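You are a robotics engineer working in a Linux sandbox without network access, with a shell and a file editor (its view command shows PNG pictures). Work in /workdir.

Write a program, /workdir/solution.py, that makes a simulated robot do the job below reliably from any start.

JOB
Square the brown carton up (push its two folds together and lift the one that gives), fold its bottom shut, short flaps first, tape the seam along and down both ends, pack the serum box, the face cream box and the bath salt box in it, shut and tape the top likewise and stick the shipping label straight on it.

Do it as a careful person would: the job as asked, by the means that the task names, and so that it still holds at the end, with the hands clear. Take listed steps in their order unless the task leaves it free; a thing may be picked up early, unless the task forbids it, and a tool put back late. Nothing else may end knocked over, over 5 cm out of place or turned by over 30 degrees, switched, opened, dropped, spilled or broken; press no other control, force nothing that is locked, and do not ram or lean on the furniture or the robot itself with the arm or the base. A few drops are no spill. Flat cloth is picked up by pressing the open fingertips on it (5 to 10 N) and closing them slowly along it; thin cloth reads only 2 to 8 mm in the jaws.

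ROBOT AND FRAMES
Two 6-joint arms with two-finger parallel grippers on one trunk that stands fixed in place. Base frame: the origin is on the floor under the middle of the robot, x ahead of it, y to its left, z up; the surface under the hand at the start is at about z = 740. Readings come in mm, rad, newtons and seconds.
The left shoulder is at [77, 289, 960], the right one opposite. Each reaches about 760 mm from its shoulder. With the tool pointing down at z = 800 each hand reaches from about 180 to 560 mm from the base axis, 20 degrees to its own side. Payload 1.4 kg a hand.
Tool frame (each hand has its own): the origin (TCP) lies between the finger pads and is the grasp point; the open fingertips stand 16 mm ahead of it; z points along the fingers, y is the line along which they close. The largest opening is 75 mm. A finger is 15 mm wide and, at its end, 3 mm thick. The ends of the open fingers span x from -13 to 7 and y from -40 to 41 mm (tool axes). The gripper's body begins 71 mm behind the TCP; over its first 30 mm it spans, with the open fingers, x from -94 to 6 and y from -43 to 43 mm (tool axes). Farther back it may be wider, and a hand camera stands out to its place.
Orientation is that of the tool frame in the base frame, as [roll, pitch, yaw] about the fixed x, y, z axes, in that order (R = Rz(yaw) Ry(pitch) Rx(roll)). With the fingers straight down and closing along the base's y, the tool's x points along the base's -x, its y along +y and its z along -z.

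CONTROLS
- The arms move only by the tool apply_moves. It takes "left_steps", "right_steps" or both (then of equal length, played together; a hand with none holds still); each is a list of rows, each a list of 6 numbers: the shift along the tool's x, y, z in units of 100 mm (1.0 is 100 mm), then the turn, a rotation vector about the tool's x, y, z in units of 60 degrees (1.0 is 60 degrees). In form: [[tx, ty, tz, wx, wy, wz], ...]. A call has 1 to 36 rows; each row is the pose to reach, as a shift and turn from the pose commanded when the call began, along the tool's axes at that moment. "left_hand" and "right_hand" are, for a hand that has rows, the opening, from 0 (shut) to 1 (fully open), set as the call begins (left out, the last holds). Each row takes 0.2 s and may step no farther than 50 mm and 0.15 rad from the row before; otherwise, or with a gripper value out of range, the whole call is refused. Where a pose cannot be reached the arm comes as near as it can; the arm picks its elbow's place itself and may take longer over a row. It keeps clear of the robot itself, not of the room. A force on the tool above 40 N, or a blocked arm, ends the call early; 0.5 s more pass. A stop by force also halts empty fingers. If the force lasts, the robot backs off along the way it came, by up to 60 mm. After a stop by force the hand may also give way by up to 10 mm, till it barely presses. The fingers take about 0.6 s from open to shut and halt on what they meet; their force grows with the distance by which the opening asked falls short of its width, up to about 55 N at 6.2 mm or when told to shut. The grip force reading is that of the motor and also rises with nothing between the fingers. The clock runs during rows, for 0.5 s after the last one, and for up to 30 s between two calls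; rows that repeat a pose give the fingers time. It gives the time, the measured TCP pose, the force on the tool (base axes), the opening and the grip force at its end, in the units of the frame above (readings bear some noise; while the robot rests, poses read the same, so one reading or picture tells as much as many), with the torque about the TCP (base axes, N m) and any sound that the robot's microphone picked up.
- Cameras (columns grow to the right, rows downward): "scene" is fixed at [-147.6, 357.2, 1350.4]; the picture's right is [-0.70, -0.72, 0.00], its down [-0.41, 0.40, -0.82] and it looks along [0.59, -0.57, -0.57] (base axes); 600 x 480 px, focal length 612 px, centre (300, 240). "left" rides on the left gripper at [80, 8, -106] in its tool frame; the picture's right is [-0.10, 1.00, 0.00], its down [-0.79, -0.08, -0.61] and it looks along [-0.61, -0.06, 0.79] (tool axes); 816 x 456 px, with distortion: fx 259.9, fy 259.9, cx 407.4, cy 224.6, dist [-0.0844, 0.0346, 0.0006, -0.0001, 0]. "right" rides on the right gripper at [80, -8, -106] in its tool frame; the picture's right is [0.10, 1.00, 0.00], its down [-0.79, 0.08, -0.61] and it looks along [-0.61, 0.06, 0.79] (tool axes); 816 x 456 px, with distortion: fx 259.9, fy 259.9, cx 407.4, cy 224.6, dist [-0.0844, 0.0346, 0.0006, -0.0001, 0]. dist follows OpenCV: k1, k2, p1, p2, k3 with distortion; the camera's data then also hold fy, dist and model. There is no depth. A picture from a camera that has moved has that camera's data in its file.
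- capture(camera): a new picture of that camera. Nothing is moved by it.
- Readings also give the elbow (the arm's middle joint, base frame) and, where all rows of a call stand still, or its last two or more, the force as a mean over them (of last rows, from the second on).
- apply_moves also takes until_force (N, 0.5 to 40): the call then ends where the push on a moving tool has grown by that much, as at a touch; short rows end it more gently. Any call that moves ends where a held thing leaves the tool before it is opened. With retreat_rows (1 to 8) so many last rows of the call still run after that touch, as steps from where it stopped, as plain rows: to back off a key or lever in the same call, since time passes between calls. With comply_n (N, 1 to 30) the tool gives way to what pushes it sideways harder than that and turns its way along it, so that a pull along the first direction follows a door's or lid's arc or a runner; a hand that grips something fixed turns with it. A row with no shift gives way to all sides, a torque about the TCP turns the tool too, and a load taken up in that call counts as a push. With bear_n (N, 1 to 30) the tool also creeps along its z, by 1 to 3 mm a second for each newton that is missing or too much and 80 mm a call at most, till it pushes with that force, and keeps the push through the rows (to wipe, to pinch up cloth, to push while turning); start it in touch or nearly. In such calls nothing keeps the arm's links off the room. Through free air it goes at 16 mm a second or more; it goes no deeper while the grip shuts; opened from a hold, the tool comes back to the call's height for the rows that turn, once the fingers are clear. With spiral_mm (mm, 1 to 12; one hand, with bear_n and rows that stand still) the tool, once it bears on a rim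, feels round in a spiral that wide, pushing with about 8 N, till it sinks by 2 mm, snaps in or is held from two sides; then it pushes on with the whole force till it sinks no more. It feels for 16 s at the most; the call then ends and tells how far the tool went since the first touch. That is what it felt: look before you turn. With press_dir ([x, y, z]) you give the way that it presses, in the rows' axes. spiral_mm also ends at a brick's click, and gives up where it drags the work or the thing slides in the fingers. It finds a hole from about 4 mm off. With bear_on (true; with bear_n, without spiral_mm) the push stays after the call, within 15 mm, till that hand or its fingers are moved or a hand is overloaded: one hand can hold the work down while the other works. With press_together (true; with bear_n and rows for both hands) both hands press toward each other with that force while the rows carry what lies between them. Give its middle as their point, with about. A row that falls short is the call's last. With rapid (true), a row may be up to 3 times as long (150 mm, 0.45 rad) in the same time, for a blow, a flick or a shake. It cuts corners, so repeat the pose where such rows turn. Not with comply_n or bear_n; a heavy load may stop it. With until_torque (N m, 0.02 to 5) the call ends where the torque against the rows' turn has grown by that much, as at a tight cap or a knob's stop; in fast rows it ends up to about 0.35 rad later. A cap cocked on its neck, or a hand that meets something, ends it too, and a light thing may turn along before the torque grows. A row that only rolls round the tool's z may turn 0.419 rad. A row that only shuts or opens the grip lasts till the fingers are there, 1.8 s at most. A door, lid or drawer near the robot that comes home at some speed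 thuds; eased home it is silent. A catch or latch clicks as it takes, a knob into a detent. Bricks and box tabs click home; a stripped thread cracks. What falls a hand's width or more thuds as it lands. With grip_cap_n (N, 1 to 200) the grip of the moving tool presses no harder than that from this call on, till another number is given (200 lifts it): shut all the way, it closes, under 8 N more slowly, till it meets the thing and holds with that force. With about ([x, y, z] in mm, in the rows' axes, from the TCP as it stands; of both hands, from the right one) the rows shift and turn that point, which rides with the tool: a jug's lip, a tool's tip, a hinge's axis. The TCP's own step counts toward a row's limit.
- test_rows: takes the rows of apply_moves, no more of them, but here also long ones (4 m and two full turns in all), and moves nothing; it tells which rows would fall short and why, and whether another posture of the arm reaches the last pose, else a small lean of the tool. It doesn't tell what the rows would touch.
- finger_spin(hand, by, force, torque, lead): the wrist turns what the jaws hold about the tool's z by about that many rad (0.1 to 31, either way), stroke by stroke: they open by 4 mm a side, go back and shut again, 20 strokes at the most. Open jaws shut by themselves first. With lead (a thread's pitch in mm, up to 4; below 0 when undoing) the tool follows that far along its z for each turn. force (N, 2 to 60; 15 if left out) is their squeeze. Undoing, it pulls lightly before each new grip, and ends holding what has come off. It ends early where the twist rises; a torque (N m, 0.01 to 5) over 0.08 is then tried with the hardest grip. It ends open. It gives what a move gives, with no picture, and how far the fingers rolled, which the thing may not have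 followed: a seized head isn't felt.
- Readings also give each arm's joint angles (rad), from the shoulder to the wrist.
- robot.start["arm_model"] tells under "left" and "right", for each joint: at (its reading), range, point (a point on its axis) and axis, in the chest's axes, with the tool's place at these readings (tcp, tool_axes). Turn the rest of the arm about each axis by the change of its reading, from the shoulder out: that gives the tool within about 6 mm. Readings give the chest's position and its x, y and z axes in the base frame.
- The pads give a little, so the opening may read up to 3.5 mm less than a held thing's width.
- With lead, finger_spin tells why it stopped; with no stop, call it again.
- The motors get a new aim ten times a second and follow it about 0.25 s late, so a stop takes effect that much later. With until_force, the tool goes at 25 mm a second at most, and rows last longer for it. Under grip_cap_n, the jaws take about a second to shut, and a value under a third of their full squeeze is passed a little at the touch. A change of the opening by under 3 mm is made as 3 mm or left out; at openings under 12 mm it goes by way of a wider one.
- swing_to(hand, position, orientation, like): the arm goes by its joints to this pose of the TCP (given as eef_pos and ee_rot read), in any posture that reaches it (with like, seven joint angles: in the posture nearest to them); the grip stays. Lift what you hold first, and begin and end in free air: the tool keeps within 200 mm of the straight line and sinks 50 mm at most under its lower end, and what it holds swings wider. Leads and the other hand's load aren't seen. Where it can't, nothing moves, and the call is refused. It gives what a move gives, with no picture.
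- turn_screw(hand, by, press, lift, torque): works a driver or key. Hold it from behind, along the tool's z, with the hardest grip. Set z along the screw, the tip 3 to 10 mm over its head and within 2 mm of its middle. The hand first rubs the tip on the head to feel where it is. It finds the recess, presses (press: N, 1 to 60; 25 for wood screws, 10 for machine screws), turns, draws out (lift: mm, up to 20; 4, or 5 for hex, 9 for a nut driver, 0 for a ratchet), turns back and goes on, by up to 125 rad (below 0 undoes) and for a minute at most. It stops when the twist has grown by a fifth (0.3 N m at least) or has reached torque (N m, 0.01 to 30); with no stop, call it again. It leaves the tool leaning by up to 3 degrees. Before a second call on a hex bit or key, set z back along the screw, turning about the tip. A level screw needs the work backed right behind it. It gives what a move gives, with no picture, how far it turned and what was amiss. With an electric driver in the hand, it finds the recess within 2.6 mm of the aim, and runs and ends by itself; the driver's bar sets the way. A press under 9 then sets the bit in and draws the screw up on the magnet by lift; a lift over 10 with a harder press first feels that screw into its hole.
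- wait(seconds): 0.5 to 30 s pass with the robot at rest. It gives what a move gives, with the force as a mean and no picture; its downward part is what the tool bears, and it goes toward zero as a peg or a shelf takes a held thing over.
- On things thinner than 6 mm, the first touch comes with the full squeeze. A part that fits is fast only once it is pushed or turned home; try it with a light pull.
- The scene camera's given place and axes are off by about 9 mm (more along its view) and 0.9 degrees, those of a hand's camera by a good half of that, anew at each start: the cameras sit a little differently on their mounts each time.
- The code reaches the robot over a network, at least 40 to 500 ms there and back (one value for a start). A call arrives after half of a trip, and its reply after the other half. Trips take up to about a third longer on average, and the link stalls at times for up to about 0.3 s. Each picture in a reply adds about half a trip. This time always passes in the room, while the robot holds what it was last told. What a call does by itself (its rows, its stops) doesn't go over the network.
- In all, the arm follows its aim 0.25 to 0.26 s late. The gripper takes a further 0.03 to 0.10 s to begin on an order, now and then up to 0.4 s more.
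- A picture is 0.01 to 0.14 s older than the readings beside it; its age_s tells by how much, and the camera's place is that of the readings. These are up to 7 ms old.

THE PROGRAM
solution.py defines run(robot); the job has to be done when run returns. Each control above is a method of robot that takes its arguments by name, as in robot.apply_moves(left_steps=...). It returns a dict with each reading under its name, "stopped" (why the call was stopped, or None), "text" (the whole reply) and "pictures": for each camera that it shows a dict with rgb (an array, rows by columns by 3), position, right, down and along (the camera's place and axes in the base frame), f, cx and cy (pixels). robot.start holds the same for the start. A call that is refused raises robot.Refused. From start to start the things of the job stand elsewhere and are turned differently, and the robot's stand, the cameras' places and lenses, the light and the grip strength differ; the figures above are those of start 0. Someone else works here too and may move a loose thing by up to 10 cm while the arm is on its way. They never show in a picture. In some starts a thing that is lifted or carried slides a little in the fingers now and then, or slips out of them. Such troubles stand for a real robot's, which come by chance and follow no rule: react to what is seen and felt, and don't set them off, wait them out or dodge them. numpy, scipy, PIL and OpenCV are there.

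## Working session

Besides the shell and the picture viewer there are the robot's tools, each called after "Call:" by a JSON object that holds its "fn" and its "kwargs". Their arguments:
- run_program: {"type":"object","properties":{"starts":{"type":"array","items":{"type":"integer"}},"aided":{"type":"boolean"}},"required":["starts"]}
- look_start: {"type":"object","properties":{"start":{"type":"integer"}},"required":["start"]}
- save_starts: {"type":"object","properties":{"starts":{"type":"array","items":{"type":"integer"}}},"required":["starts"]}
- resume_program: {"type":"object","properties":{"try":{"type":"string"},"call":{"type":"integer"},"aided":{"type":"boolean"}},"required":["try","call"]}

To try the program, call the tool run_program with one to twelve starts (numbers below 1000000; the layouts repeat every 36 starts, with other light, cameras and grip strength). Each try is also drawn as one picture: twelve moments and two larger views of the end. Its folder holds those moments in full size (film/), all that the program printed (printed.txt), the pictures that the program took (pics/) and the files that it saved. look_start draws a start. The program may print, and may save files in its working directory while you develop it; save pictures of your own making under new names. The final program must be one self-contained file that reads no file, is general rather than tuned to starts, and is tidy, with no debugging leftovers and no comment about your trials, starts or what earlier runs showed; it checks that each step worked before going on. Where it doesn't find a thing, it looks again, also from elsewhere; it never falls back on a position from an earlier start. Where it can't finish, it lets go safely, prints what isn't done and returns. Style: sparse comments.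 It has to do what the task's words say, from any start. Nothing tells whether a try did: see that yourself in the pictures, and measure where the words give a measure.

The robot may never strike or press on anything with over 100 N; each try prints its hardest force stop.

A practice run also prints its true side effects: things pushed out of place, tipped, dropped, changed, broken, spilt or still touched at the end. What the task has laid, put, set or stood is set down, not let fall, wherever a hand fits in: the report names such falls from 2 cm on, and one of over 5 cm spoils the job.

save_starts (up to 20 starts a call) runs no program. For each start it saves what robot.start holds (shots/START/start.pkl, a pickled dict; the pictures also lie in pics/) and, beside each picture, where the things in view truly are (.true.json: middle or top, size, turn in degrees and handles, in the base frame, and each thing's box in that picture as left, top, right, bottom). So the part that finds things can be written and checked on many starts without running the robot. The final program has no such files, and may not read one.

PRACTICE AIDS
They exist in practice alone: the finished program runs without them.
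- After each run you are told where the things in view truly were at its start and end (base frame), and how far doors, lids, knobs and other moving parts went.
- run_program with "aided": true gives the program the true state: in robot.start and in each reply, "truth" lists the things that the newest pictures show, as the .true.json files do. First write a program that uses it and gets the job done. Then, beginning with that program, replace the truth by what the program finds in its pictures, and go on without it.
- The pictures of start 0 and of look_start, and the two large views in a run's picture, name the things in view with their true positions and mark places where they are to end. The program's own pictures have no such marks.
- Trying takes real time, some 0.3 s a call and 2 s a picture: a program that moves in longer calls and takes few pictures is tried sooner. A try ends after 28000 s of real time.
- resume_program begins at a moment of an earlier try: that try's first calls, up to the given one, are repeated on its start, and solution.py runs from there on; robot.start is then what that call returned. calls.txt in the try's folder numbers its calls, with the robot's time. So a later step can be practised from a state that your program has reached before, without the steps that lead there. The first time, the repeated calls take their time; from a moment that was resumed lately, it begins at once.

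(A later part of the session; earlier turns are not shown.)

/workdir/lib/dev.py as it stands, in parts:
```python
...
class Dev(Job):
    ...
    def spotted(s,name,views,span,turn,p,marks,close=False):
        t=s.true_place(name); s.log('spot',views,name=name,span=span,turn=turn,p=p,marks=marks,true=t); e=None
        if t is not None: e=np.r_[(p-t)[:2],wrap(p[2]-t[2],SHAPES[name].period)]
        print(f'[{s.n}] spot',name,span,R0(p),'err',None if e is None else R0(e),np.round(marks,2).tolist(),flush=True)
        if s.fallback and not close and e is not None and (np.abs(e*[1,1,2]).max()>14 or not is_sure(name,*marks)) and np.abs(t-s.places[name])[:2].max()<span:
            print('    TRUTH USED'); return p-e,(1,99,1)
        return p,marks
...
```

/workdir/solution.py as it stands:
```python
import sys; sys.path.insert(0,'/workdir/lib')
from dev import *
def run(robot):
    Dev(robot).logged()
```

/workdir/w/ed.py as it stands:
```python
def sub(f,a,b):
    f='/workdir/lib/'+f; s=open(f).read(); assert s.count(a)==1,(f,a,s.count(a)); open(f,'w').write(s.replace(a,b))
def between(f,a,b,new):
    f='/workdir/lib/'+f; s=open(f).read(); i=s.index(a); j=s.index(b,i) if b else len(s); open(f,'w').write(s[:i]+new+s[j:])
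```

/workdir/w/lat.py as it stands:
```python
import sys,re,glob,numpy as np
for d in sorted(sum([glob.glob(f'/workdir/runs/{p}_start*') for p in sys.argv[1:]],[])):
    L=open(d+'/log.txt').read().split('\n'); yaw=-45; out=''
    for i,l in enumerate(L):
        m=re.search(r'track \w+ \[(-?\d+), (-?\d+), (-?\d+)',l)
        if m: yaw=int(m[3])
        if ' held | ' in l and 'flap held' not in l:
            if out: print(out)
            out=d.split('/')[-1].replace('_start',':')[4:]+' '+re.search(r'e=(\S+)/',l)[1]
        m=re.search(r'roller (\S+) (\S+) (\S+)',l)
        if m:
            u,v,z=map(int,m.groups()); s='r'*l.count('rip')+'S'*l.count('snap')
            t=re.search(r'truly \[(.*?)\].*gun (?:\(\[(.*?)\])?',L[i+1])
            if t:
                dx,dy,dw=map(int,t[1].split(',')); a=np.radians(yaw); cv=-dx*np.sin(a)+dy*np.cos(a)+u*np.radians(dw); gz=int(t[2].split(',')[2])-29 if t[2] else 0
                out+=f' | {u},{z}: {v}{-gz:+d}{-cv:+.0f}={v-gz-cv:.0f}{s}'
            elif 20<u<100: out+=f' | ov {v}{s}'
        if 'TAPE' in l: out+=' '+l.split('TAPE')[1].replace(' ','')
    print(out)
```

```bash
cd /workdir; cat lib/d_tape.py
```

```text
from c_flaps import *


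# ---------------------------------------------------------------- the tape gun

ROLLER = np.array([141.5, -50.5, 29.0])
GUN_BALLS = np.array([[141.5, -50.5, 29, 24], [118, -26, 29, 26], [-45, -17, 29, 21], [-90, -17, 29, 21], [-138, -17, 29, 21]] +
                     [[*(26 * heading(a) + [36.5, 9, 29]), 32] for a in range(0, 360, 72)])
# The roller's way in legs of (along the carton, height over the rim, pitch of the handle, push along, push down).
TAPE_RUN = dict(near=[(160, -70, 85, 0, 0)],
                start=[(131, -69, 85, 0, 0), (125.5, -68, 85, -4, 0), (125.5, -66, 85, -5, -0.5)],
                up=[(125.5, -40, 85, -5, -1)],
                over=[(125.5, -20, 85, -5, -1), (125.5, -15, 85, -4, -1), (125.5, -9, 85, -1.5, -1), (125, 7, 85, -1, -1), (118, 19, 85, -0.4, -0.5),
                      (106, 19, 85, 0, 0)],
                onto=[(106, 15, 85, 0, 1), (105, 14, 85, 0, 4.5), (90, 14, 85, -0.5, 5.5), (72, 14, 86, -0.5, 6.5), (45, 15, 88, -0.5, 8)],
                back=[(45, 22, 86, 0, 0), (55, 38, 85, 0, 0), (165, 38, 85, 0, 0)],
                along=[(5, 15, 78, 0, 8), (-30, 15, 68, 0, 8), (-65, 15, 54, 0, 8)],
                off=[(-100, 15, 42, 0, 7), (-110, 15, 40, 0, 5), (-120, 15, 39, -1, 2.5), (-133, 13, 38, -1, 0), (-134, -10, 37, 0, 0)],
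                end=[(-125, -11, 37, 0.5, 0), (-125.5, -12, 37, 3, 0.5), (-125.5, -15, 37, 5, 0.5), (-125.5, -40, 37, 5, 0.5)],
                down=[(-125.5, -78, 37, 5, 0.5)],
                cut=[(-125.5, -79, 45, 5, 0.5), (-125.5, -73, 53, 4, 0), (-140, -62, 55, 0, 0), (-165, -45, 55, 0, 0), (-170, 25, 60, 0, 0)])


def gun_grasp(flipped=1, along=-55.0, tilt=25.0, lean=0.0):
    return pose(np.multiply.outer(along, X) + [0, -17, 22], rot(X, lean) @ rot(Y, -tilt) @ frame(-Z, -X) @ rot(Z, 180 * flipped))


def moved_balls(T, balls):
    points = T[..., None, :3, 3] + spun(T[..., None, :, :], balls[:, :3])
    return np.concatenate([points, np.broadcast_to(balls[:, 3:], points.shape[:-1] + (1,))], -1)


TAPING = gun_grasp()
HOLDING, BACKING, STRADDLE = 12.5, 2.5, 42
# How far the unread give of the two loaded arms takes the roller off the seam.
SIDESLIP = {ON_FLAPS: 7.0, ON_BOTTOM: 1.0}
CARRYING = grid_of((0, 1), (-55, -80), (0, 15, 30), (0, -12, -24))


class Taper(Folder):
    def carry_ways(self, places):
        """Ways to grasp the gun where it lies and to let it go at each of the places."""
        up, down = placed(self.places["gun"]) @ gun_grasp(*CARRYING.T), placed(places)[:, None] @ gun_grasp(*CARRYING.T[:3])
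        T = np.stack(np.broadcast_arrays(up, down), 2).reshape(-1, 2, 4, 4)
        w = Ways(self.right, np.concatenate([T, T @ pose([0, 0, -70])], 1), 46, len(T))
        w.bonus = -0.5 * np.abs(dot(w.T[:, 0, :3, 2], heading(self.places["gun"][2])) - 0.2) + 0.04 * CARRYING[w.index % len(CARRYING), 3]
        return w.clear("room", self.things("gun", "flat carton"), 20)

    def parking(self):
        """A place for the gun, away from the work, where the hand can take it the way that it tapes."""
        now = self.places["gun"]
        P = grid_of(np.arange(max(self.edge + 75, 330), 540, 30), np.arange(min(now[1] - 80, -620), -520, 30), range(0, 80, 10))
        T = placed(P) @ TAPING
        w = Ways(self.right, np.stack([T, T @ pose([0, 0, -70])], 1), 46, len(P)).clear("room", self.things("gun", "flat carton"), 20)
        balls = moved_balls(placed(P), GUN_BALLS)
        margin = np.min([w.by_group(len(P), 1), self.carry_ways(P).by_group(len(P), len(CARRYING)), clearance(balls, self.things("gun")) / 20], 0)
        best = np.argmax(np.minimum(margin, 1.1) - 0.002 * np.maximum((balls[..., 1] + balls[..., 3]).max(1), -640) + 0.05 * np.minimum(margin, 2))
        trace('parking', P[best], margin[best])  #D
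        return P[best]

    def return_gun(self):
        """Puts the gun back where it lay, or as near to there as the hand reaches."""
        steps = grid_of((0, -14, -26), (0, 14, 26), (0, -9, -18, 9))
        steps = steps[np.linalg.norm(steps[:, :2], axis=1) < 32]
        margin = self.carry_ways(self.gun_home + steps).by_group(len(steps), len(CARRYING))
        self.move_gun(self.gun_home + steps[np.argmax(np.minimum(margin, 0.8) - np.linalg.norm(steps, axis=1) / 100)])

    def take_gun(self, *style):
        grasp, at = gun_grasp(*style[:3]), lambda: placed(self.places["gun"]) @ gun_grasp(*style)
        self.approach("gun", lambda: self.reach("right", at() @ pose([0, 0, -70]), 46), ["right"], 18)
        T, D = at(), inv(grasp)
        self.go(mm=20, right=[T @ pose([0, 0, -45]), T])
        width = self.grip("right", 200, 3)
        self.show('gun gripped')  #D
        if not 15 < width < 28:
            raise Failed("the gun is not in the hand")
        self.grasp, self.gun_place = grasp, self.places.pop("gun")
        self.right.hold(moved_balls(D, GUN_BALLS), 4.2, put(D, [10, 0, 25]), put(D, ROLLER))
        self.right.width = 24.0
        self.go(mm=25, right=shifted(T, 80 * Z))

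    def put_gun(self, place):
        T = placed(place) @ self.grasp
        self.travel(self.around(), right=shifted(T, 70 * Z))
        self.go(mm=14, hold=1, right=[shifted(T, 12 * Z), (T, -2 * Z)])
        self.right.release()
        self.places["gun"] = place
        self.go(rows=2, right=T)
        self.go(grips=dict(right=46), hold=2)
        self.go(right=T @ pose([0, 0, -70]))

    def drop_check(self):
        """After a mishap with the gun: lays it down, or finds it if it has left the hand."""
        if len(self.right.held) and self.right.opening > 15:
            return self.put_gun(self.gun_place)
        if len(self.right.held):
            gun = self.right.at @ inv(self.grasp)
            self.places["gun"] = np.r_[gun[:2, 3], bearing(gun[:3, 0])]
            self.right.release()
            self.withdraw()
        self.locate("gun")

    def move_gun(self, place):
        def act():
            w = self.carry_ways(place[None])
            w.best()
            self.take_gun(*CARRYING[w.index[0]])
            self.put_gun(place)

        def review():
            if len(self.right.held) or not self.glimpse("gun", "right"):
                self.drop_check()

        there = lambda p: np.linalg.norm(p[:2] - place[:2]) < 18 and abs(wrap(p[2] - place[2])) < 7
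        self.persist(act, review, lambda: there(self.places["gun"]))

    def off_the_run(self, w, key, push, run):
        """Scores the left hand's ways by their push and their distance from the gun and from the right arm."""
        T, forces = (np.array(part) for part in zip(*run))
        w.pressing(push, [key])
        told = self.left.told(w.T[:, key], self.left.bearable(w.T[:, key], push))
        w.margins["arm"] = (np.min([ball_gap(told, one) for one in self.right.told(T, forces)], 0) - 36) / 18
        balls = w.balls[:, key].copy()
        balls[:, -3:, 3] += [20, 40, 40]
        w.margins["gun"] = (np.min([ball_gap(balls, one) for one in moved_balls(T @ inv(TAPING), GUN_BALLS)], 0) - 5) / 22
        return w.clear("room", self.room(), 25)

    def hold_ways(self, c, run):
        """Where the left hand can press both long flaps down, a finger on each."""
        flip, lean, side, twist, back = grid_of((1, -1), (20, 30, 36, 42, 44), (-6, 0, 6), (-12, 0, 12), (0, 7, 14 if c.rim == ON_FLAPS else 22)).T
        R = rot(Z, twist) @ rot(-c.v, lean) @ rot(c.u, side) @ frame(-Z, flip[:, None] * c.u)
        w = Ways(self.left, pose(c.point(-68, 0) + np.array([70, 20, 4])[:, None] * Z - (R @ TIP + back[:, None] * c.u)[:, None], R[:, None]), STRADDLE)
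        w.bonus -= (0.04 * np.abs(side) + 0.02 * np.abs(twist) + 0.015 * lean + 0.1 * np.maximum(lean - 42, 0) + 0.012 * back)[w.index]
        w.margins["reach"] += 0.4
        return self.off_the_run(w, 2, BACKING * c.u - HOLDING * Z, run["start"] + run["up"] + run["over"] + run["onto"])

    def beside_ways(self, c, run):
        """Where the left hand can press on the far flap while the gun passes."""
        spots = [c.point(u, v, 3)[None] for u in (-45, -15, 15) for v in (47, 52, 58)]
        w = Ways(self.left, np.concatenate([fingertip_paths(p, Z[None], facing=0.45) for p in spots]), 0.0, 2000)
        tips = w.T[:, 0, :3, 3] + spun(w.T[:, 0], TIP) - c.point(0, 0)
        w.bonus += -0.5 * w.T[:, 0, 2, 2] - 0.003 * np.abs(tips @ c.u) - 0.025 * tips @ c.v
        return self.off_the_run(w.slope([c.flap("B", 90)], [0]), 0, -HOLDING * Z, run["onto"][-1:] + run["along"] + run["off"] + run["down"] + run["cut"])

    def tape_margin(self, c):
        run = self.tape_run(c)
        reach = self.right.solve(np.array([T for leg in run.values() for T, _ in leg]))[1].min()
        return min(reach / 0.4, self.hold_ways(c, run).margin(), self.beside_ways(c, run).margin() - 0.25)

    def tape_run(self, c):
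        def key(u, up, pitch, along, down):
            R = frame(-c.v, np.cos(np.radians(pitch)) * c.u - np.sin(np.radians(pitch)) * Z)
            return pose(c.point(u, 0, up - 1) - R @ ROLLER, R) @ TAPING, along * c.u - down * Z

        return {name: [key(*k) for k in leg] for name, leg in TAPE_RUN.items()}

    def bear_down(self, T, force, **grips):
        """The left hand presses, less hard if its wrist gives too far, while the right one stays as it is."""
        push, right = self.left.bearable(T, force), (self.right.goal, self.right.push)
        for share in (1.0, 0.88, 0.75):
            try:
                return self.go(rows=3, grips=grips, left=(T, share * push), right=right)
            except Stopped as why:
                if "blocked" not in str(why):
                    raise
        raise Failed("the hand cannot press on the flaps")

    def hold_shut(self, hold):
        """The left hand presses both long flaps down, and looks where that has left the carton and its fingers."""
        c = self.carton
        seen = self.approach_carton(lambda: self.travel(self.around(), dict(left=75), left=hold[0]), ["left"])
        aside = 0.5 * (seen.point(-68, 0) - c.point(-68, 0)) @ c.v
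        self.carton = Sealed(c.state, c.rim)
        for _ in range(3):
            above, halfway, down = (shifted(T, aside * c.v) for T in hold)
            if type(c) is Sealed:
                self.go(mm=14, grips=dict(left=STRADDLE), left=[above, down])
            else:
                self.go(mm=10, grips=dict(left=75), left=[above, above, blend(above, halfway, 0.6), (halfway, -7 * Z)])
            self.show('halfway')  #D
            self.bear_down(down, BACKING * c.u - HOLDING * Z, left=STRADDLE)
            self.show('held')  #D
            if self.left.at[2, 3] > down[2, 3] + 12:
                raise Failed("the flaps do not go down")
            views, shut = self.look("left"), self.carton
            fits = [fit(views, shut.model, np.r_[shut.point(0, v)[:2], shut.yaw], np.array([8, 8, 1.5]), (), (10, 7, 5, 3.5), shut.faint) for v in (0, -14, 14)]
            p, share, count = max(fits, key=lambda f: f[1])
            self.held_seen(views, seen, p, share, count)  #D
            if share > 0.45 and count > 10:
                self.carton = Sealed(p, c.rim)
            off = (put(self.left.at, TIP) - self.carton.point(0, 0)) @ self.carton.v
            trace('straddle', off)  #D
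            if abs(off) < STRADDLE / 2 - 5 or type(c) is Sealed:
                return
            trace('AGAIN hold')  #D
            at = self.left.at
            self.go(mm=14, left=[at, shifted(at, 66 * Z)])
            aside = (self.carton.point(-68, 0) - c.point(-68, 0)) @ c.v - 0.25 * off
        raise Failed("the fingers slide off a flap")

    def start_strip(self, run):
        """Rolls up the first wall and onto the seam. Gives where the wall was met, and whether the strip is in one piece."""
        u = self.carton.u
        self.roll(run["near"])
        taken, behind = self.roll(run["start"])
        aside = behind @ u * u
        if abs(aside @ u) > 22:
            raise Failed("the carton is not where the roller meets it")
        taken += self.roll(run["up"], aside)[0]
        # The strip breaks if the roller comes down far from the edge, and the roller slips back if it comes down on it.
        (heard, behind), lead = self.roll(run["over"], aside), np.zeros(3)
        for _ in range(4):
            late = (behind + lead) @ u
            if late < 2.5:
                break
            lead += 5 * (late > 12) * Z - min(late, 12) * u
            behind = self.roll(run["over"][-1:], aside + lead)[1]
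        more, behind = self.roll(run["onto"], aside + lead @ u * u)
        if behind @ u > 45:
            raise Failed("the roller does not get over the edge")
        if "rip" not in more:
            raise Failed("the tape does not take")
        return aside, "rip" in taken + heard and "snap" not in heard + more

    def lay_tape(self):
        """While the left hand holds the flaps shut, the gun rolls up one end wall, along the seam and down the other."""
        c, self.whole = self.carton, False
        run = self.tape_run(c)
        hold, (press,) = self.hold_ways(c, run).best(), self.beside_ways(c, run).best()
        self.hold_shut(hold)
        c, press = self.carton, placed(self.carton.state) @ inv(placed(c.state)) @ press
        run, down = self.tape_run(c), self.left.goal
        self.travel(self.around(), right=run["near"][0][0])
        for _ in range(3):
            aside, whole = self.start_strip(run)
            if whole:
                break
            trace('AGAIN strip')  #D
            self.roll(run["back"], aside)
        else:
            raise Failed("the strip breaks at the edge")
        self.go(mm=14, left=[down, shifted(down, 30 * Z)])
        self.go(grips=dict(left=0), left=shifted(press, 30 * Z))
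        self.go(mm=10, left=press)
        self.bear_down(press, -HOLDING * Z)
        self.show('beside')  #D
        along = "".join(self.roll([key], aside)[0] for key in run["along"])
        off, behind = self.roll(run["off"], aside)
        aside -= behind * Z
        end, behind = self.roll(run["end"], aside)
        aside += behind @ c.u * c.u
        self.whole = "rip" in end + self.roll(run["down"], aside)[0] and "snap" not in along + off + end
        self.roll(run["cut"], aside)
        self.go(left=[press, shifted(press, 35 * Z)])

    def roll(self, leg, aside=0.0):
        """Runs a leg of the roller's way, steering against its drift under load. Gives what was heard, and how far the roller ends from its aim."""
        self.heard, c, load = "", self.carton, np.linalg.norm(self.right.push)
        steer = lambda force: self.steer * min(np.linalg.norm(force) / load, 1) if load > 3 else 0.0
        self.go(mm=10, right=[(shifted(T, aside + (SIDESLIP[c.rim] + steer(force)) * c.v), force) for T, force in leg])
        self.roller(self.heard)  #D
        behind = put(self.right.at, self.right.lever) - put(self.right.goal, self.right.lever)
        self.steer = np.clip(0.3 * steer(leg[-1][1]) - 0.7 * behind @ c.v, -12, 12)
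        return self.heard, behind

    def check_tape(self):
        """Looks whether the flaps are shut, and how far the tape runs."""
        rim, creased = self.carton.rim, dict(L=90, R=90, F=48, B=48)
        views = self.track(Carton(self.carton.state, rim, **creased), rise=50, swings=(0, 100))
        self.carton = follow(views, Sealed(self.carton.state, rim), 15, 4)[0]
        seam, *ends = self.carton.tape_shares(views)
        self.tape_seen(views, seam, ends)  #D
        self.covered = seam > 0.85 and ends[0] > 0.6 and not ends[1] < 0.25
        self.taped = self.whole and not (seam < 0.75 or ends[0] < 0.6 or ends[1] < 0.25)
        if not seam > 0.15:
            self.carton = follow(views, Carton(self.carton.state, rim, **creased), 15, 4)[0]

    def tape(self):
        def act():
            if not len(self.right.held):
                self.centre(self.tape_margin)
                T = placed(self.places["gun"]) @ TAPING
                if self.right.solve(np.array([T, T @ pose([0, 0, -70])]))[1].min() < 0.08:
                    self.move_gun(self.parking())
                self.take_gun()
            self.lay_tape()
            self.put_gun(self.gun_place)

        def review():
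            if len(self.right.held) or not self.glimpse("gun", "right"):
                self.back_off()
                self.drop_check()
            self.check_tape()

        self.taped = self.whole = self.covered = False
        self.persist(act, review, lambda: self.taped, 5, lambda: self.covered)

    def back_off(self):
        """Takes the gun off the carton, or else straight up."""
        if len(self.right.held) and self.right.opening > 15:
            at = self.right.at
            off = put(at, self.right.lever) - self.carton.point(0, 0, -150) if self.carton else 999 * Z
            with contextlib.suppress(Stopped):
                self.go(mm=12, right=[at, shifted(at, 45 * unit(off) if np.linalg.norm(off[:2]) < 190 else 20 * Z)])
```

```bash
cd /workdir; cat w/build.py; python w/build.py; wc final.py; grep -nE "trace|#D|truth|pickle|open\(|show\(|TODO|start [0-9]|layout" final.py; sed -n 1,235p final.py
```

```text
"""lib/*.py -> one file (default /workdir/final.py)"""
import re,sys,ast
order='a_geom b_motion b2_cam b3_find b4_carton b5_look c_flaps d_tape f_turn g_pack h_square i_label j_job'.split()
out='"""Squares up, folds, tapes, packs and labels a shipping carton with two arms and their hand cameras."""\n'
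for f in order:
    L=[l for l in open(f'/workdir/lib/{f}.py').read().split('\n') if not l.endswith('#D') and not re.match(r'from \w+ import \*',l)]
    out+='\n'.join(L).strip('\n')+'\n\n\n'
out=out.rstrip('\n')+'\n'
out=re.sub(r'\n{4,}','\n\n\n',out)
ast.parse(out)
open(sys.argv[1] if len(sys.argv)>1 else '/workdir/final.py','w').write(out)
print(out.count('\n'),'lines', len(out),'chars')
2551 lines 133334 chars
  2551  17061 133334 final.py
"""Squares up, folds, tapes, packs and labels a shipping carton with two arms and their hand cameras."""
import contextlib
import copy
import itertools
import re

import cv2
import numpy as np
from scipy.optimize import least_squares
from scipy.spatial.transform import Rotation

HANDS = ("left", "right")
OTHER = {"left": "right", "right": "left"}
SIDE = {"left": 1.0, "right": -1.0}
X, Y, Z = np.eye(3)
TABLE = 740.0


# ---------------------------------------------------------------- geometry

def unit(v):
    v = np.asarray(v, float)
    return v / np.linalg.norm(v, axis=-1, keepdims=True)


def dot(a, b):
    return (a * b).sum(-1)


def rot(axis, deg):
    v = unit(axis) * np.radians(np.asarray(deg, float))[..., None]
    return Rotation.from_rotvec(v.reshape(-1, 3)).as_matrix().reshape(v.shape[:-1] + (3, 3))


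def rotvec(R):
    return Rotation.from_matrix(R.reshape(-1, 3, 3)).as_rotvec().reshape(R.shape[:-1])


def pose(p=(0, 0, 0), R=np.eye(3)):
    p, R = np.asarray(p, float), np.asarray(R, float)
    T = np.zeros(np.broadcast_shapes(p.shape[:-1], R.shape[:-2]) + (4, 4))
    T[..., :3, :3], T[..., :3, 3], T[..., 3, 3] = R, p, 1.0
    return T


def inv(T):
    return np.linalg.inv(T)


def put(T, pts):
    return np.asarray(pts, float) @ T[:3, :3].T + T[:3, 3]


def spun(R, v):
    return (R[..., :3, :3] @ np.asarray(v, float)[..., None])[..., 0]


def frame(z, x):
    """Axes with the given z, and x as near to the given one as can be."""
    z = unit(z)
    x = unit(x - z * dot(np.asarray(x, float), z)[..., None])
    z = np.broadcast_to(z, x.shape)
    return np.stack([x, np.cross(z, x), z], -1)


def heading(deg):
    a = np.radians(deg)
    return np.stack([np.cos(a), np.sin(a), 0.0 * a], -1)


def bearing(v):
    return float(np.degrees(np.arctan2(v[1], v[0])))


def wrap(deg, period=360.0):
    return (deg + period / 2) % period - period / 2


def grid_of(*axes):
    return np.array(list(itertools.product(*axes)), float)


def shifted(T, d):
    return pose(T[..., :3, 3] + d, T[..., :3, :3])


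def blend(A, B, s):
    R = A[:3, :3] @ Rotation.from_rotvec(s * rotvec(A[:3, :3].T @ B[:3, :3])).as_matrix()
    return pose(A[:3, 3] + s * (B[:3, 3] - A[:3, 3]), R)


def apart(A, B):
    """Distance and angle between poses."""
    cos = ((A[..., :3, :3] * B[..., :3, :3]).sum((-1, -2)) - 1) / 2
    return np.linalg.norm(B[..., :3, 3] - A[..., :3, 3], axis=-1), np.arccos(np.clip(cos, -1, 1))


def orientations(axis, upto, step=12, rolls=20):
    """Tool orientations whose fingers lie within upto degrees of axis."""
    F = frame(axis, np.array([-1.0, 0.013, -0.7]))
    zs = [F[:, 2]]
    for t in np.radians(np.arange(step, upto + 1, step)):
        a = np.linspace(0, 2 * np.pi, max(4, int(2 * np.pi * np.sin(t) / np.radians(step))), endpoint=False)
        zs += list(np.c_[np.sin(t) * np.cos(a), np.sin(t) * np.sin(a), np.full(len(a), np.cos(t))] @ F.T)
    return (frame(np.array(zs), F[:, 0] + 0.01)[:, None] @ rot(Z, np.arange(0, 360, rolls))).reshape(-1, 3, 3)


# ---------------------------------------------------------------- the arm

Q_LO = np.array([-2.583, -1.536, 0.035, -1.536, 0.035, -2.059])
Q_HI = np.array([3.019, 2.059, 3.054, 1.536, 3.107, 2.059])
UPPER, FORE, FORE_BEND = 264.0, float(np.hypot(245.0, 60.0)), float(np.arctan2(60.0, 245.0))
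WRIST, HAND_LEN, HAND_OFF = 74.0, 166.3, 44.0
TIP = np.array([1.0, 0.0, 16.0])
PALM = 22
TIP_CORNERS = np.array([[x, y, 16.0] for x in (7, -5) for y in (2, -2)])


def root(hand):
    return np.array([60.0, 300.0 * SIDE[hand], 960.0])


def nominal_mount(hand):
    return pose([79.5, 7.7 * SIDE[hand], -106.0], frame([-0.6092, -0.0597 * SIDE[hand], 0.7908], [-0.0975 * SIDE[hand], 0.9952, 0.0]))


def links(hand, q):
    """Points on the six joint axes, the axes, and the tool's pose."""
    s = SIDE[hand]
    q1, q2, q3, q4, q5, q6 = (np.asarray(q)[..., i, None] for i in range(6))
    e = np.cos(q1) * X - s * np.sin(q1) * Y
    n = np.cos(q1) * Y + s * np.sin(q1) * X
    along = lambda a: np.sin(a) * e + np.cos(a) * Z
    shoulder = root(hand) + 20.0 * e
    elbow = shoulder + UPPER * along(q2)
    wrist = elbow + FORE * along(q2 + q3 - FORE_BEND)
    d = along(q2 + q3 + q4)
    centre = wrist + WRIST * d
    b = s * (q5 - np.pi / 2)
    z, y0 = np.cos(b) * d + np.sin(b) * n, np.cos(b) * n - np.sin(b) * d
    k = np.cross(n, d)
    x = np.cos(q6) * k - s * np.sin(q6) * y0
    T = pose(centre + HAND_LEN * z + HAND_OFF * x, np.stack([x, np.cross(z, x), z], -1))
    points = np.stack([root(hand) + 0 * e, shoulder, elbow, wrist, centre, centre], -2)
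    return points, np.stack([-s * Z + 0 * e, n, n, n, -s * k, -s * z], -2), T


def fk(hand, q):
    return links(hand, q)[2]


def ik(hand, T):
    """Joint angles for a tool pose, and the reach to spare in units of 100 mm."""
    s = SIDE[hand]
    x, z = T[..., :3, 0], T[..., :3, 2]
    v = T[..., :3, 3] - HAND_LEN * z - HAND_OFF * x - root(hand)
    yaw = np.arctan2(v[..., 1], v[..., 0])
    e, n = heading(np.degrees(yaw)), heading(np.degrees(yaw) + 90)
    b = np.arcsin(np.clip(dot(z, n), -1, 1))
    a4 = np.arctan2(dot(z, e), z[..., 2]) % (2 * np.pi)
    d = np.sin(a4)[..., None] * e + np.cos(a4)[..., None] * Z
    r, h = dot(v, e) - 20.0 - WRIST * np.sin(a4), v[..., 2] - WRIST * np.cos(a4)
    reach = np.hypot(r, h)
    bend = np.arccos(np.clip((reach ** 2 - UPPER ** 2 - FORE ** 2) / (2 * UPPER * FORE), -1, 1))
    q2 = np.arctan2(r, h) - np.arctan2(FORE * np.sin(bend), UPPER + FORE * np.cos(bend))
    q3 = bend + FORE_BEND
    y0 = np.cos(b)[..., None] * n - np.sin(b)[..., None] * d
    roll = np.arctan2(dot(x, y0), dot(x, np.cross(y0, z)))
    return np.stack([-s * yaw, q2, q3, a4 - q2 - q3, np.pi / 2 + s * b, -s * roll], -1), (UPPER + FORE - 4.0 - reach) / 100.0


def hand_balls(opening):
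    """Spheres (x, y, z, radius) round the hand in its tool frame; the first four are the fingertips, and PALM is the first behind the fingers."""
    finger = [(7, 2, 16), (-5, 2, 16), (7, 6, -10), (-22, 6, -10), (8, 15, -32), (-42, 15, -28), (-66, 20, -39),
              (-92, 24, -45), (8, 25, -60), (-42, 25, -60), (-92, 24, -65)]
    balls = [(x, s * (opening / 2 + y), z, 0) for x, y, z in finger for s in (-1, 1)]
    balls += [(x, y, -85, 15) for x in (-8, -44, -80) for y in (-32, 0, 32)]
    balls += [(-44, 0, -120, 36), (-44, 0, -166, 46), (85, 0, -122, 24), (50, 0, -125, 9), (20, 0, -125, 9)]
    return np.array(balls, float)


def arm_balls(hand, q, carried, base=np.eye(4)):
    """The spheres that the tool carries, two round the wrist's motor and, last of all, five along the forearm."""
    points, axes, T = links(hand, q)
    k = np.linspace(0, 1, 5)[:, None]
    P = np.concatenate([carried[:, :3] @ np.swapaxes(T[..., :3, :3], -1, -2) + T[..., None, :3, 3],
                        points[..., 4:5, :] + SIDE[hand] * axes[..., 4:5, :] * [[72], [45]],
                        points[..., 3:4, :] * (1 - k) + points[..., 2:3, :] * k], -2)
    radii = np.broadcast_to(np.r_[carried[:, 3], 36, 36, 46, 38, 38, 45, 55][:, None], P.shape[:-1] + (1,))
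    return np.concatenate([put(base, P), radii], -1).astype(np.float32)


def box(p, R, half):
    return pose(p, R), np.asarray(half, float)


def corners(T, half, more):
    """Points round a box that is widened by more."""
    return put(T, np.r_[grid_of((-1, 0, 1), (-1, 0, 1), (1,)), grid_of((-1, 1), (-1, 1), (-1,))] * (half + [more, more, 0]))


def box_gap(balls, T, half):
    d = np.abs((balls[..., :3] - T[:3, 3].astype(np.float32)) @ T[:3, :3].astype(np.float32)) - half.astype(np.float32)
    out = np.maximum(d, 0)
    return np.sqrt(np.einsum("...i,...i", out, out)) + np.minimum(np.maximum(np.maximum(d[..., 0], d[..., 1]), d[..., 2]), 0) - balls[..., 3]


def clearance(balls, boxes):
    gap = np.full(balls.shape[:-2], 200.0)
    for T, half in boxes:
        gap = np.minimum(gap, box_gap(balls, T, half).min(-1))
    return gap


def ball_gap(A, B):
    a, b = A[..., :3] - np.float32([400, 0, 900]), B[..., :3] - np.float32([400, 0, 900])
    d2 = dot(a, a)[..., :, None] + dot(b, b)[..., None, :] - 2 * a @ np.swapaxes(b, -1, -2)
    return (np.sqrt(np.maximum(d2, 0)) - A[..., :, None, 3] - B[..., None, :, 3]).min((-1, -2))


TRUNK = [box([0, 0, z - 200], np.eye(3), [x, 360, 200]) for x, z in ((160, 870), (140, 910))]
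TRUNK += [box([60, y, 950], np.eye(3), [75, 60, 60]) for y in (-300, 300)] + [box([-100, 0, 1100], np.eye(3), [110, 190, 400])]
TOP = [box([600, 0, TABLE - 50], np.eye(3), [450, 1200, 50])]


def trunk_gap(balls):
    return clearance(balls[..., :-3, :], TRUNK) - 5


# ---------------------------------------------------------------- moving

STIFFNESS = np.array([80.0, 80, 80, 10, 10, 10])
STICTION = np.array([.005, .012, .011, .010, .008, .007])
NO_FORCE = np.zeros(3)
```

```bash
cd /workdir; grep -nE '^\s*#|  # ' final.py | grep -v -- '-----' | cut -c1-190; python - <<'E'
import ast,re,collections
src=open('/workdir/final.py').read(); t=ast.parse(src)
words=collections.Counter(re.findall(r'[A-Za-z_]\w*',src))
defs=[n.name for n in ast.walk(t) if isinstance(n,(ast.FunctionDef,ast.ClassDef))]
tops=[x.id for n in t.body if isinstance(n,ast.Assign) for tg in n.targets for x in ast.walk(tg) if isinstance(x,ast.Name)]
print('unused',[d for d in defs+tops if words[d]<2])
for f in ast.walk(t):
    if isinstance(f,ast.FunctionDef):
        st={x.id for x in ast.walk(f) if isinstance(x,ast.Name) and isinstance(x.ctx,ast.Store)}|{a.arg for a in f.args.args}
        ld={x.id for x in ast.walk(f) if isinstance(x,ast.Name) and isinstance(x.ctx,ast.Load)}
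        u=st-ld-{'_','self'}
        if u: print('unused local',f.name,f.lineno,u)
attrs=collections.Counter(x.attr for x in ast.walk(t) if isinstance(x,ast.Attribute) and isinstance(x.ctx,ast.Load))
print('attr stored only',{x.attr for x in ast.walk(t) if isinstance(x,ast.Attribute) and isinstance(x.ctx,ast.Store)}-set(attrs))
print('longest',sorted((len(l) for l in src.split('\n')),reverse=True)[:10])
E
grep -n "print(" final.py
```

```text
454:            # A stop resets the commands of both arms. A hand that only touched a thing may also be said to have lost it.
568:        # Fingers that may still be round something shut only when they are away.
1501:        # In a skewed carton the flaps catch on the long walls.
1561:# The roller's way in legs of (along the carton, height over the rim, pitch of the handle, push along, push down).
1587:# How far the unread give of the two loaded arms takes the roller off the seam.
1755:        # The strip breaks if the roller comes down far from the edge, and the roller slips back if it comes down on it.
1855:# The carton's roll as it is laid over, how far ahead of its last place the pivot is then, and the push down.
1926:        # A foot that has come down too far ahead bears the hand up.
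2005:            # Only the tape tells a carton that has fallen back from one that has rolled on to its bottom.
2017:# Each box's turn and its way down as (height over the floor, across the carton, lean). The short flaps need both ends free.
2215:# The fold's angle and the push on it, along and down. Past upright, only the push down keeps the carton from sliding.
2422:# The fingers' way as (ahead, up): off the feeder from the label's free end, and down onto the flap from the carton's middle.
2496:                # A label that is neither on the carton nor on the feeder still sticks to the fingers.
unused []
unused local merit 1057 {'views'}
unused local glimpse 1284 {'more'}
attr stored only set()
longest [160, 156, 154, 152, 152, 152, 151, 150, 149, 149]
1369:                print(f"starting over: {why}")
1373:                print(f"breaking off: {why}")
2537:            print(f"{name} failed: {why}")
2547:        print("not done: " + ", ".join(undone) if undone else "done")
```

```bash
cd /workdir; sed -n 1050,1064p final.py; echo ...; sed -n 1280,1385p final.py; grep -n "merit(" final.py; grep -n "def glimpse" -A8 lib/b5_look.py
```

```text
    def variants(self):
        """The carton as it may be if the last step has gone otherwise."""
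        usual = np.array([(0, 0, -6, -6), (90, 90, -10, -10), (90, 90, -10, 42), (90, 90, 42, 42)])
        leaning = [self.at(np.r_[self.state[:3], shear, self.state[4:]]) for shear in (0, 13) if self.rim == ON_FLAPS and abs(shear - self.shear) > 6]
        return leaning + [self.at(np.r_[self.state[:3], 0, angles]) for angles in usual if np.abs(angles - self.state[4:]).sum() > 40]

    def merit(self, views):
        """What speaks for this state, apart from its edges."""
        return 0.0

    def point(self, u, v, up=0.0):
        return np.r_[self.centre, self.rim + up] + u * self.u + v * self.v

    def hinge(self, name):
...
        if is_sure(name, *marks):
            self.places[name] = p
        return is_sure(name, *marks)

    def glimpse(self, name, *hands):
        """Whether hands that are close to a thing see it in its place."""
        views, shape, last = self.look(*hands), SHAPES[name], self.places[name]
        fits = [] if name == "label" else [find(views, name, last, 50, 14, self.carton.bulk() if self.carton else ())]
        if name in ("label", *SIZES):
            fits.append(fit([v.filtered(shape.look) for v in views], shape.model, last, shape.spread, (), (10, 7, 5, 3.5)))
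        p, share, *more = max(fits, key=lambda f: f[1])
        there = strayed(p, last, shape.period) < (9 if name == "label" else 20) and share > (0.58 if name in ("label", *SIZES) else 0.4)
        if there and name in ("gun", *SIZES):
            self.places[name] = p
        return there

    def locate(self, name):
        y = self.places[name][1]
        hands = HANDS if -350 < y < 80 else ["left" if y > 0 else "right"]
        for span, rise, swing in ((130, 68, 0), (200, 75, 60), (400, 55, -40)):
            if self.spot(name, self.sight(corners(*outline(name, self.places[name]), span / 3), hands, rise, (swing, -swing)), span):
                return self.places[name]
        raise Failed(f"the {name} is not to be seen")

    def approach(self, name, go, hands, slack=12.0):
        """Goes to a thing and makes sure that it still lies there."""
        last = self.places[name]
        go()
        if not self.glimpse(name, *hands):
            if strayed(self.locate(name), last, SHAPES[name].period) > slack:
                raise Moved(f"the {name} has moved")
            go()

    def likeliest(self, views, guesses, span, turn):
        fits = []
        for guess in guesses:
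            fits.append(follow(views, guess, span, turn, self.things()))
            if fits[-1][1] > 0.47:
                break
        return max(fits, key=lambda f: f[1])

    def track(self, *others, rise=62, swings=(0, 0)):
        """Renews the carton's state; others are further ways in which it may have come to rest. Gives the pictures."""
        expected, views = self.carton, []
        guesses = [expected, *others, *expected.variants()]
        for span, turn, least, *side in ((110, 25, 0.43, rise, swings), (140, 45, 0.38, 70, (50, -50)), (200, 90, 0.28, 52, (-30, 30))):
            views += self.sight(corners(*guesses[0].bulk()[0], span / 5), HANDS, *side)
            found, share, count = self.likeliest(views, guesses, span, turn)
            agrees = type(found) is type(expected) and strayed(found.state, expected.state) < 12 and np.abs(found.state - expected.state)[4:].max() < 12
            if share > (0.28 if agrees else least) and count > 40:
                self.carton = found
                return views
        raise Failed("the carton is not to be seen")

    def approach_carton(self, go, hands):
        """Goes to the carton and makes sure that it still stands there. Gives it as these hands see it."""
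        c = self.carton
        go()
        views = self.look(*hands)
        p, share, count = fit(views, c.model, c.state, c.spread, self.things(), (12, 8, 5, 3.5), c.faint)
        if count > 12 and (share < 0.4 or count > 25 and strayed(p, c.state) > 11):
            self.track()
            if strayed(self.carton.state, c.state) > 9:
                raise Moved("the carton has moved")
            self.carton = c
            go()
        return c.at(p) if count > 25 and share > 0.4 and strayed(p, c.state) < 11 else c

    def withdraw(self):
        """Stops all pushing and takes the empty hands back from whatever they touch."""
        free = [arm for arm in self.arms.values() if not len(arm.held)]
        with contextlib.suppress(Stopped):
            self.go(rows=3, **{h: arm.at for h, arm in self.arms.items()})
            self.go(hold=1, grips={arm.hand: min(arm.opening + 14, 75) for arm in free}, options=dict(grip_cap_n=200))
        goals = {arm.hand: shifted(arm.at @ pose([0, 0, -45]), 25 * Z) for arm in free}
        with contextlib.suppress(Stopped):
            self.go(mm=15, **{h: T for h, T in goals.items() if self.arms[h].solve(T)[1] > 0.02})

    def persist(self, act, review, done=None, tries=4, passable=None):
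        """Repeats act, and after it review, until done (or until act runs through). After the last try, passable is enough."""
        while tries > 0:
            if done and done():
                return
            try:
                tries -= 1
                act()
                if not done:
                    return
            except Moved as why:
                print(f"starting over: {why}")
                tries += 0.7
                continue
            except Failed as why:
                print(f"breaking off: {why}")
                self.withdraw()
            try:
                review()
            except Stopped as why:
                self.withdraw()
                review()
        if not (done and done() or passable and passable()):
            raise Failed("it did not work in several tries")


# ---------------------------------------------------------------- the flaps

1057:    def merit(self, views):
1129:    def merit(self, views):
1183:    carton = carton.at(max((refit(carton, p, 12, 8, 5) for p in starts), key=lambda f: f[1] + carton.at(f[0]).merit(views))[0])
1188:    return carton.at(p), share + 0.5 * carton.at(p).merit(views), count
99:    def glimpse(self, name, *hands):
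100-        """Whether hands that are close to a thing see it in its place."""
101-        views, shape, last = self.look(*hands), SHAPES[name], self.places[name]
102-        fits = [] if name == "label" else [find(views, name, last, 50, 14, self.carton.bulk() if self.carton else ())]
103-        if name in ("label", *SIZES):
104-            fits.append(fit([v.filtered(shape.look) for v in views], shape.model, last, shape.spread, (), (10, 7, 5, 3.5)))
105-        p, share, *more = max(fits, key=lambda f: f[1])
106-        self.spotted(name, views, 50, 14, p, [share, *more, 1][:3], True)  #D
107-        there = strayed(p, last, shape.period) < (9 if name == "label" else 20) and share > (0.58 if name in ("label", *SIZES) else 0.4)
```

```bash
cd /workdir/w; python - <<'E'
from ed import *
sub('b5_look.py',"p, share, *more = max(fits, key=lambda f: f[1])\n        self.spotted(name, views, 50, 14, p, [share, *more, 1][:3], True)","p, share, *_ = max(fits, key=lambda f: f[1])\n        self.spotted(name, views, 50, 14, p, [share, *_, 1][:3], True)")
E
cd ..; sed -i 's/m=re.search(r.roller (\\S+) (\\S+) (\\S+).,l)/m=re.search(r"roller (-?\\d+) (-?\\d+) (-?\\d+)",l)/' w/lat.py; python w/lat.py 107 | tail -18; python w/build.py; cp final.py solution.py; cp final.py old/final_v2.py; cp -r lib old/lib_108
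```

```text
50 [-6,3,-4] | 115,-39: 25-47-0=-22 | 112,-32: 5-48-0=-43 | ov 18 | ov 33 [0.05,0.17,0.0] [0.0,0.0,0.5]
50 [-4,5,-4] | 121,-39: 5-4+3=4rrS | ov 4rr | -64,14: -2-2+3=-1r | -125,-38: -4+2+3=1r [1.0,1.0,1.0]
52 [-2,1,-2] | 123,-38: 9-6-3=0r | ov 9rr | -64,13: 5-4-3=-2r | -121,-36: 2+0-1=1r [1.0,1.0,1.0]
52 [-5,-1,-4] | 132,-40: 1-5+10=6rrS | ov 1r | ov 0rr | -57,12: -1+0+10=9r | -114,-38: -4+2+10=8r [1.0,1.0,1.0]
53 [-1,0,-1] | 124,-39: 8-7-1=-0r | ov 7r | -61,11: 5-5-1=-1r | -120,-38: 3-1+1=3r [1.0,1.0,1.0]
53 [0,0,-2] | 123,-37: 6-5+8=9rrS | ov -1rr | -65,10: -2-2+5=1r | -120,-37: -5+1+4=-0r [1.0,1.0,1.0]
54 [0,-1,-1] | 127,-38: 8-5-3=0r | ov 8rr | -62,11: 6-2-3=1rr | -119,-38: 4+1-3=2r [1.0,1.0,1.0]
54 [-7,7,-2] | 131,-40: -1-2+9=6rrS | ov 1rr | -59,10: -1+0+6=5r | -113,-35: -6+5+4=3r [1.0,1.0,1.0]
55 [-2,1,-2] | 123,-40: 8-4-2=2r | ov 8rr | -62,14: 2-2-2=-2rr | -125,-39: 2+3-2=3r [1.0,1.0,1.0]
55 [-4,0,-3] | 128,-38: 3-2+7=8rrS | ov -2rr | -60,10: -3+0+7=4r | -118,-38: -7+4+7=4r [1.0,1.0,nan]
57 [-2,1,-2] | 122,-40: 7-4-3=0r | ov 6rr | -67,9: 3-2-1=-0r | -121,-37: 1+2-2=1r [1.0,1.0,1.0]
57 [-3,1,-2] | 120,-38: 4-5+1=0rrS | ov 3 | ov 1rr | -68,10: -2-3+1=-4r | -125,-37: -5+1+1=-3r [1.0,1.0,nan]
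58 [-2,2,-3] | 127,-37: 6-1-7=-2r | ov 10rr | ov 7r | -59,18: 3-1-7=-5r | -120,-37: 6+2-7=1r [1.0,1.0,1.0]
58 [-3,0,-4] | 121,-40: 6-4-1=1rrS | ov 2r | ov 4rr | -64,15: 0-2+3=1r | -126,-39: -3+1+1=-1r [1.0,1.0,nan]
65 [-4,-2,-2] | 125,-39: 9-4-4=1r | ov 7rr | -59,10: 4-2-3=-1r | -119,-38: 2+3-4=1r [1.0,1.0,1.0]
65 [-4,0,-4] | 120,-39: 4-3-0=1rrS | ov -1rr | -67,10: -2-1-0=-3r | -124,-36: -7+3-0=-4r [1.0,1.0,1.0]
76 [1,3,-1] | 124,-36: 9-8+0=1r | ov 6rr | -64,9: 1-5-1=-5r | -119,-38: -1+1-1=-1r [1.0,1.0,1.0]
76 [-2,4,-1] | 122,-39: 5-7+2=0rS | ov -3rr | -66,8: -2-3+2=-3r | -119,-37: -9+3+1=-5r [1.0,1.0,0.5]
2551 lines 133331 chars
```

```bash
cd /workdir; grep -h -B2 -A1 "rip, snap" runs/107_start4[089]/log.txt | cut -c1-150
```

```text
[346]  roller 162 6 -70 beta 84 skew 0 0 F [0, -1, 0]
[347] heard: rip roller 128 7 -68 beta 85 skew 0 0 F [-5, -1, 1]
[348] heard: rip, snap, rip roller 128 3 -39 beta 85 skew 1 -1 F [-5, -1, 1]
      truly [1, -3, 1] rim [843.0, 843.0] gun ([6, 1, 34], 90, [784.0, 1101.0])
--
[361]  roller 161 2 -75 beta 85 skew 0 0 F [0, -1, 1]
[362] heard: rip roller 120 4 -69 beta 86 skew 0 0 F [-5, -1, 1]
[363] heard: rip, snap, rip roller 120 4 -37 beta 85 skew 0 -1 F [-5, 0, 1]
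      truly [-3, 4, 0] rim [843.0, 843.0] gun ([4, -1, 35], 93, [787.0, 1107.0])
--
[336]  roller 157 3 -71 beta 85 skew 0 0 F [0, 0, 0]
[337] heard: rip roller 120 0 -70 beta 86 skew 0 0 F [-5, 0, 1]
[338] heard: rip, snap, rip roller 120 6 -39 beta 85 skew 1 -1 F [-5, -1, 1]
      truly [-4, -4, -1] rim [843.0, 843.0] gun ([0, 2, 34], 91, [790.0, 1110.0])
--
[353] heard: rip roller -123 -6 -37 beta 36 skew -1 1 F [4, 0, 0]
      truly [-4, -4, -1] rim [843.0, 843.0] gun ([-5, -4, 26], 90, [790.0, 1069.0])
[356] heard: rip, snap, rip roller -122 4 -80 beta 37 skew 0 0 F [4, -1, 0]
   # 357  heard: snap
```

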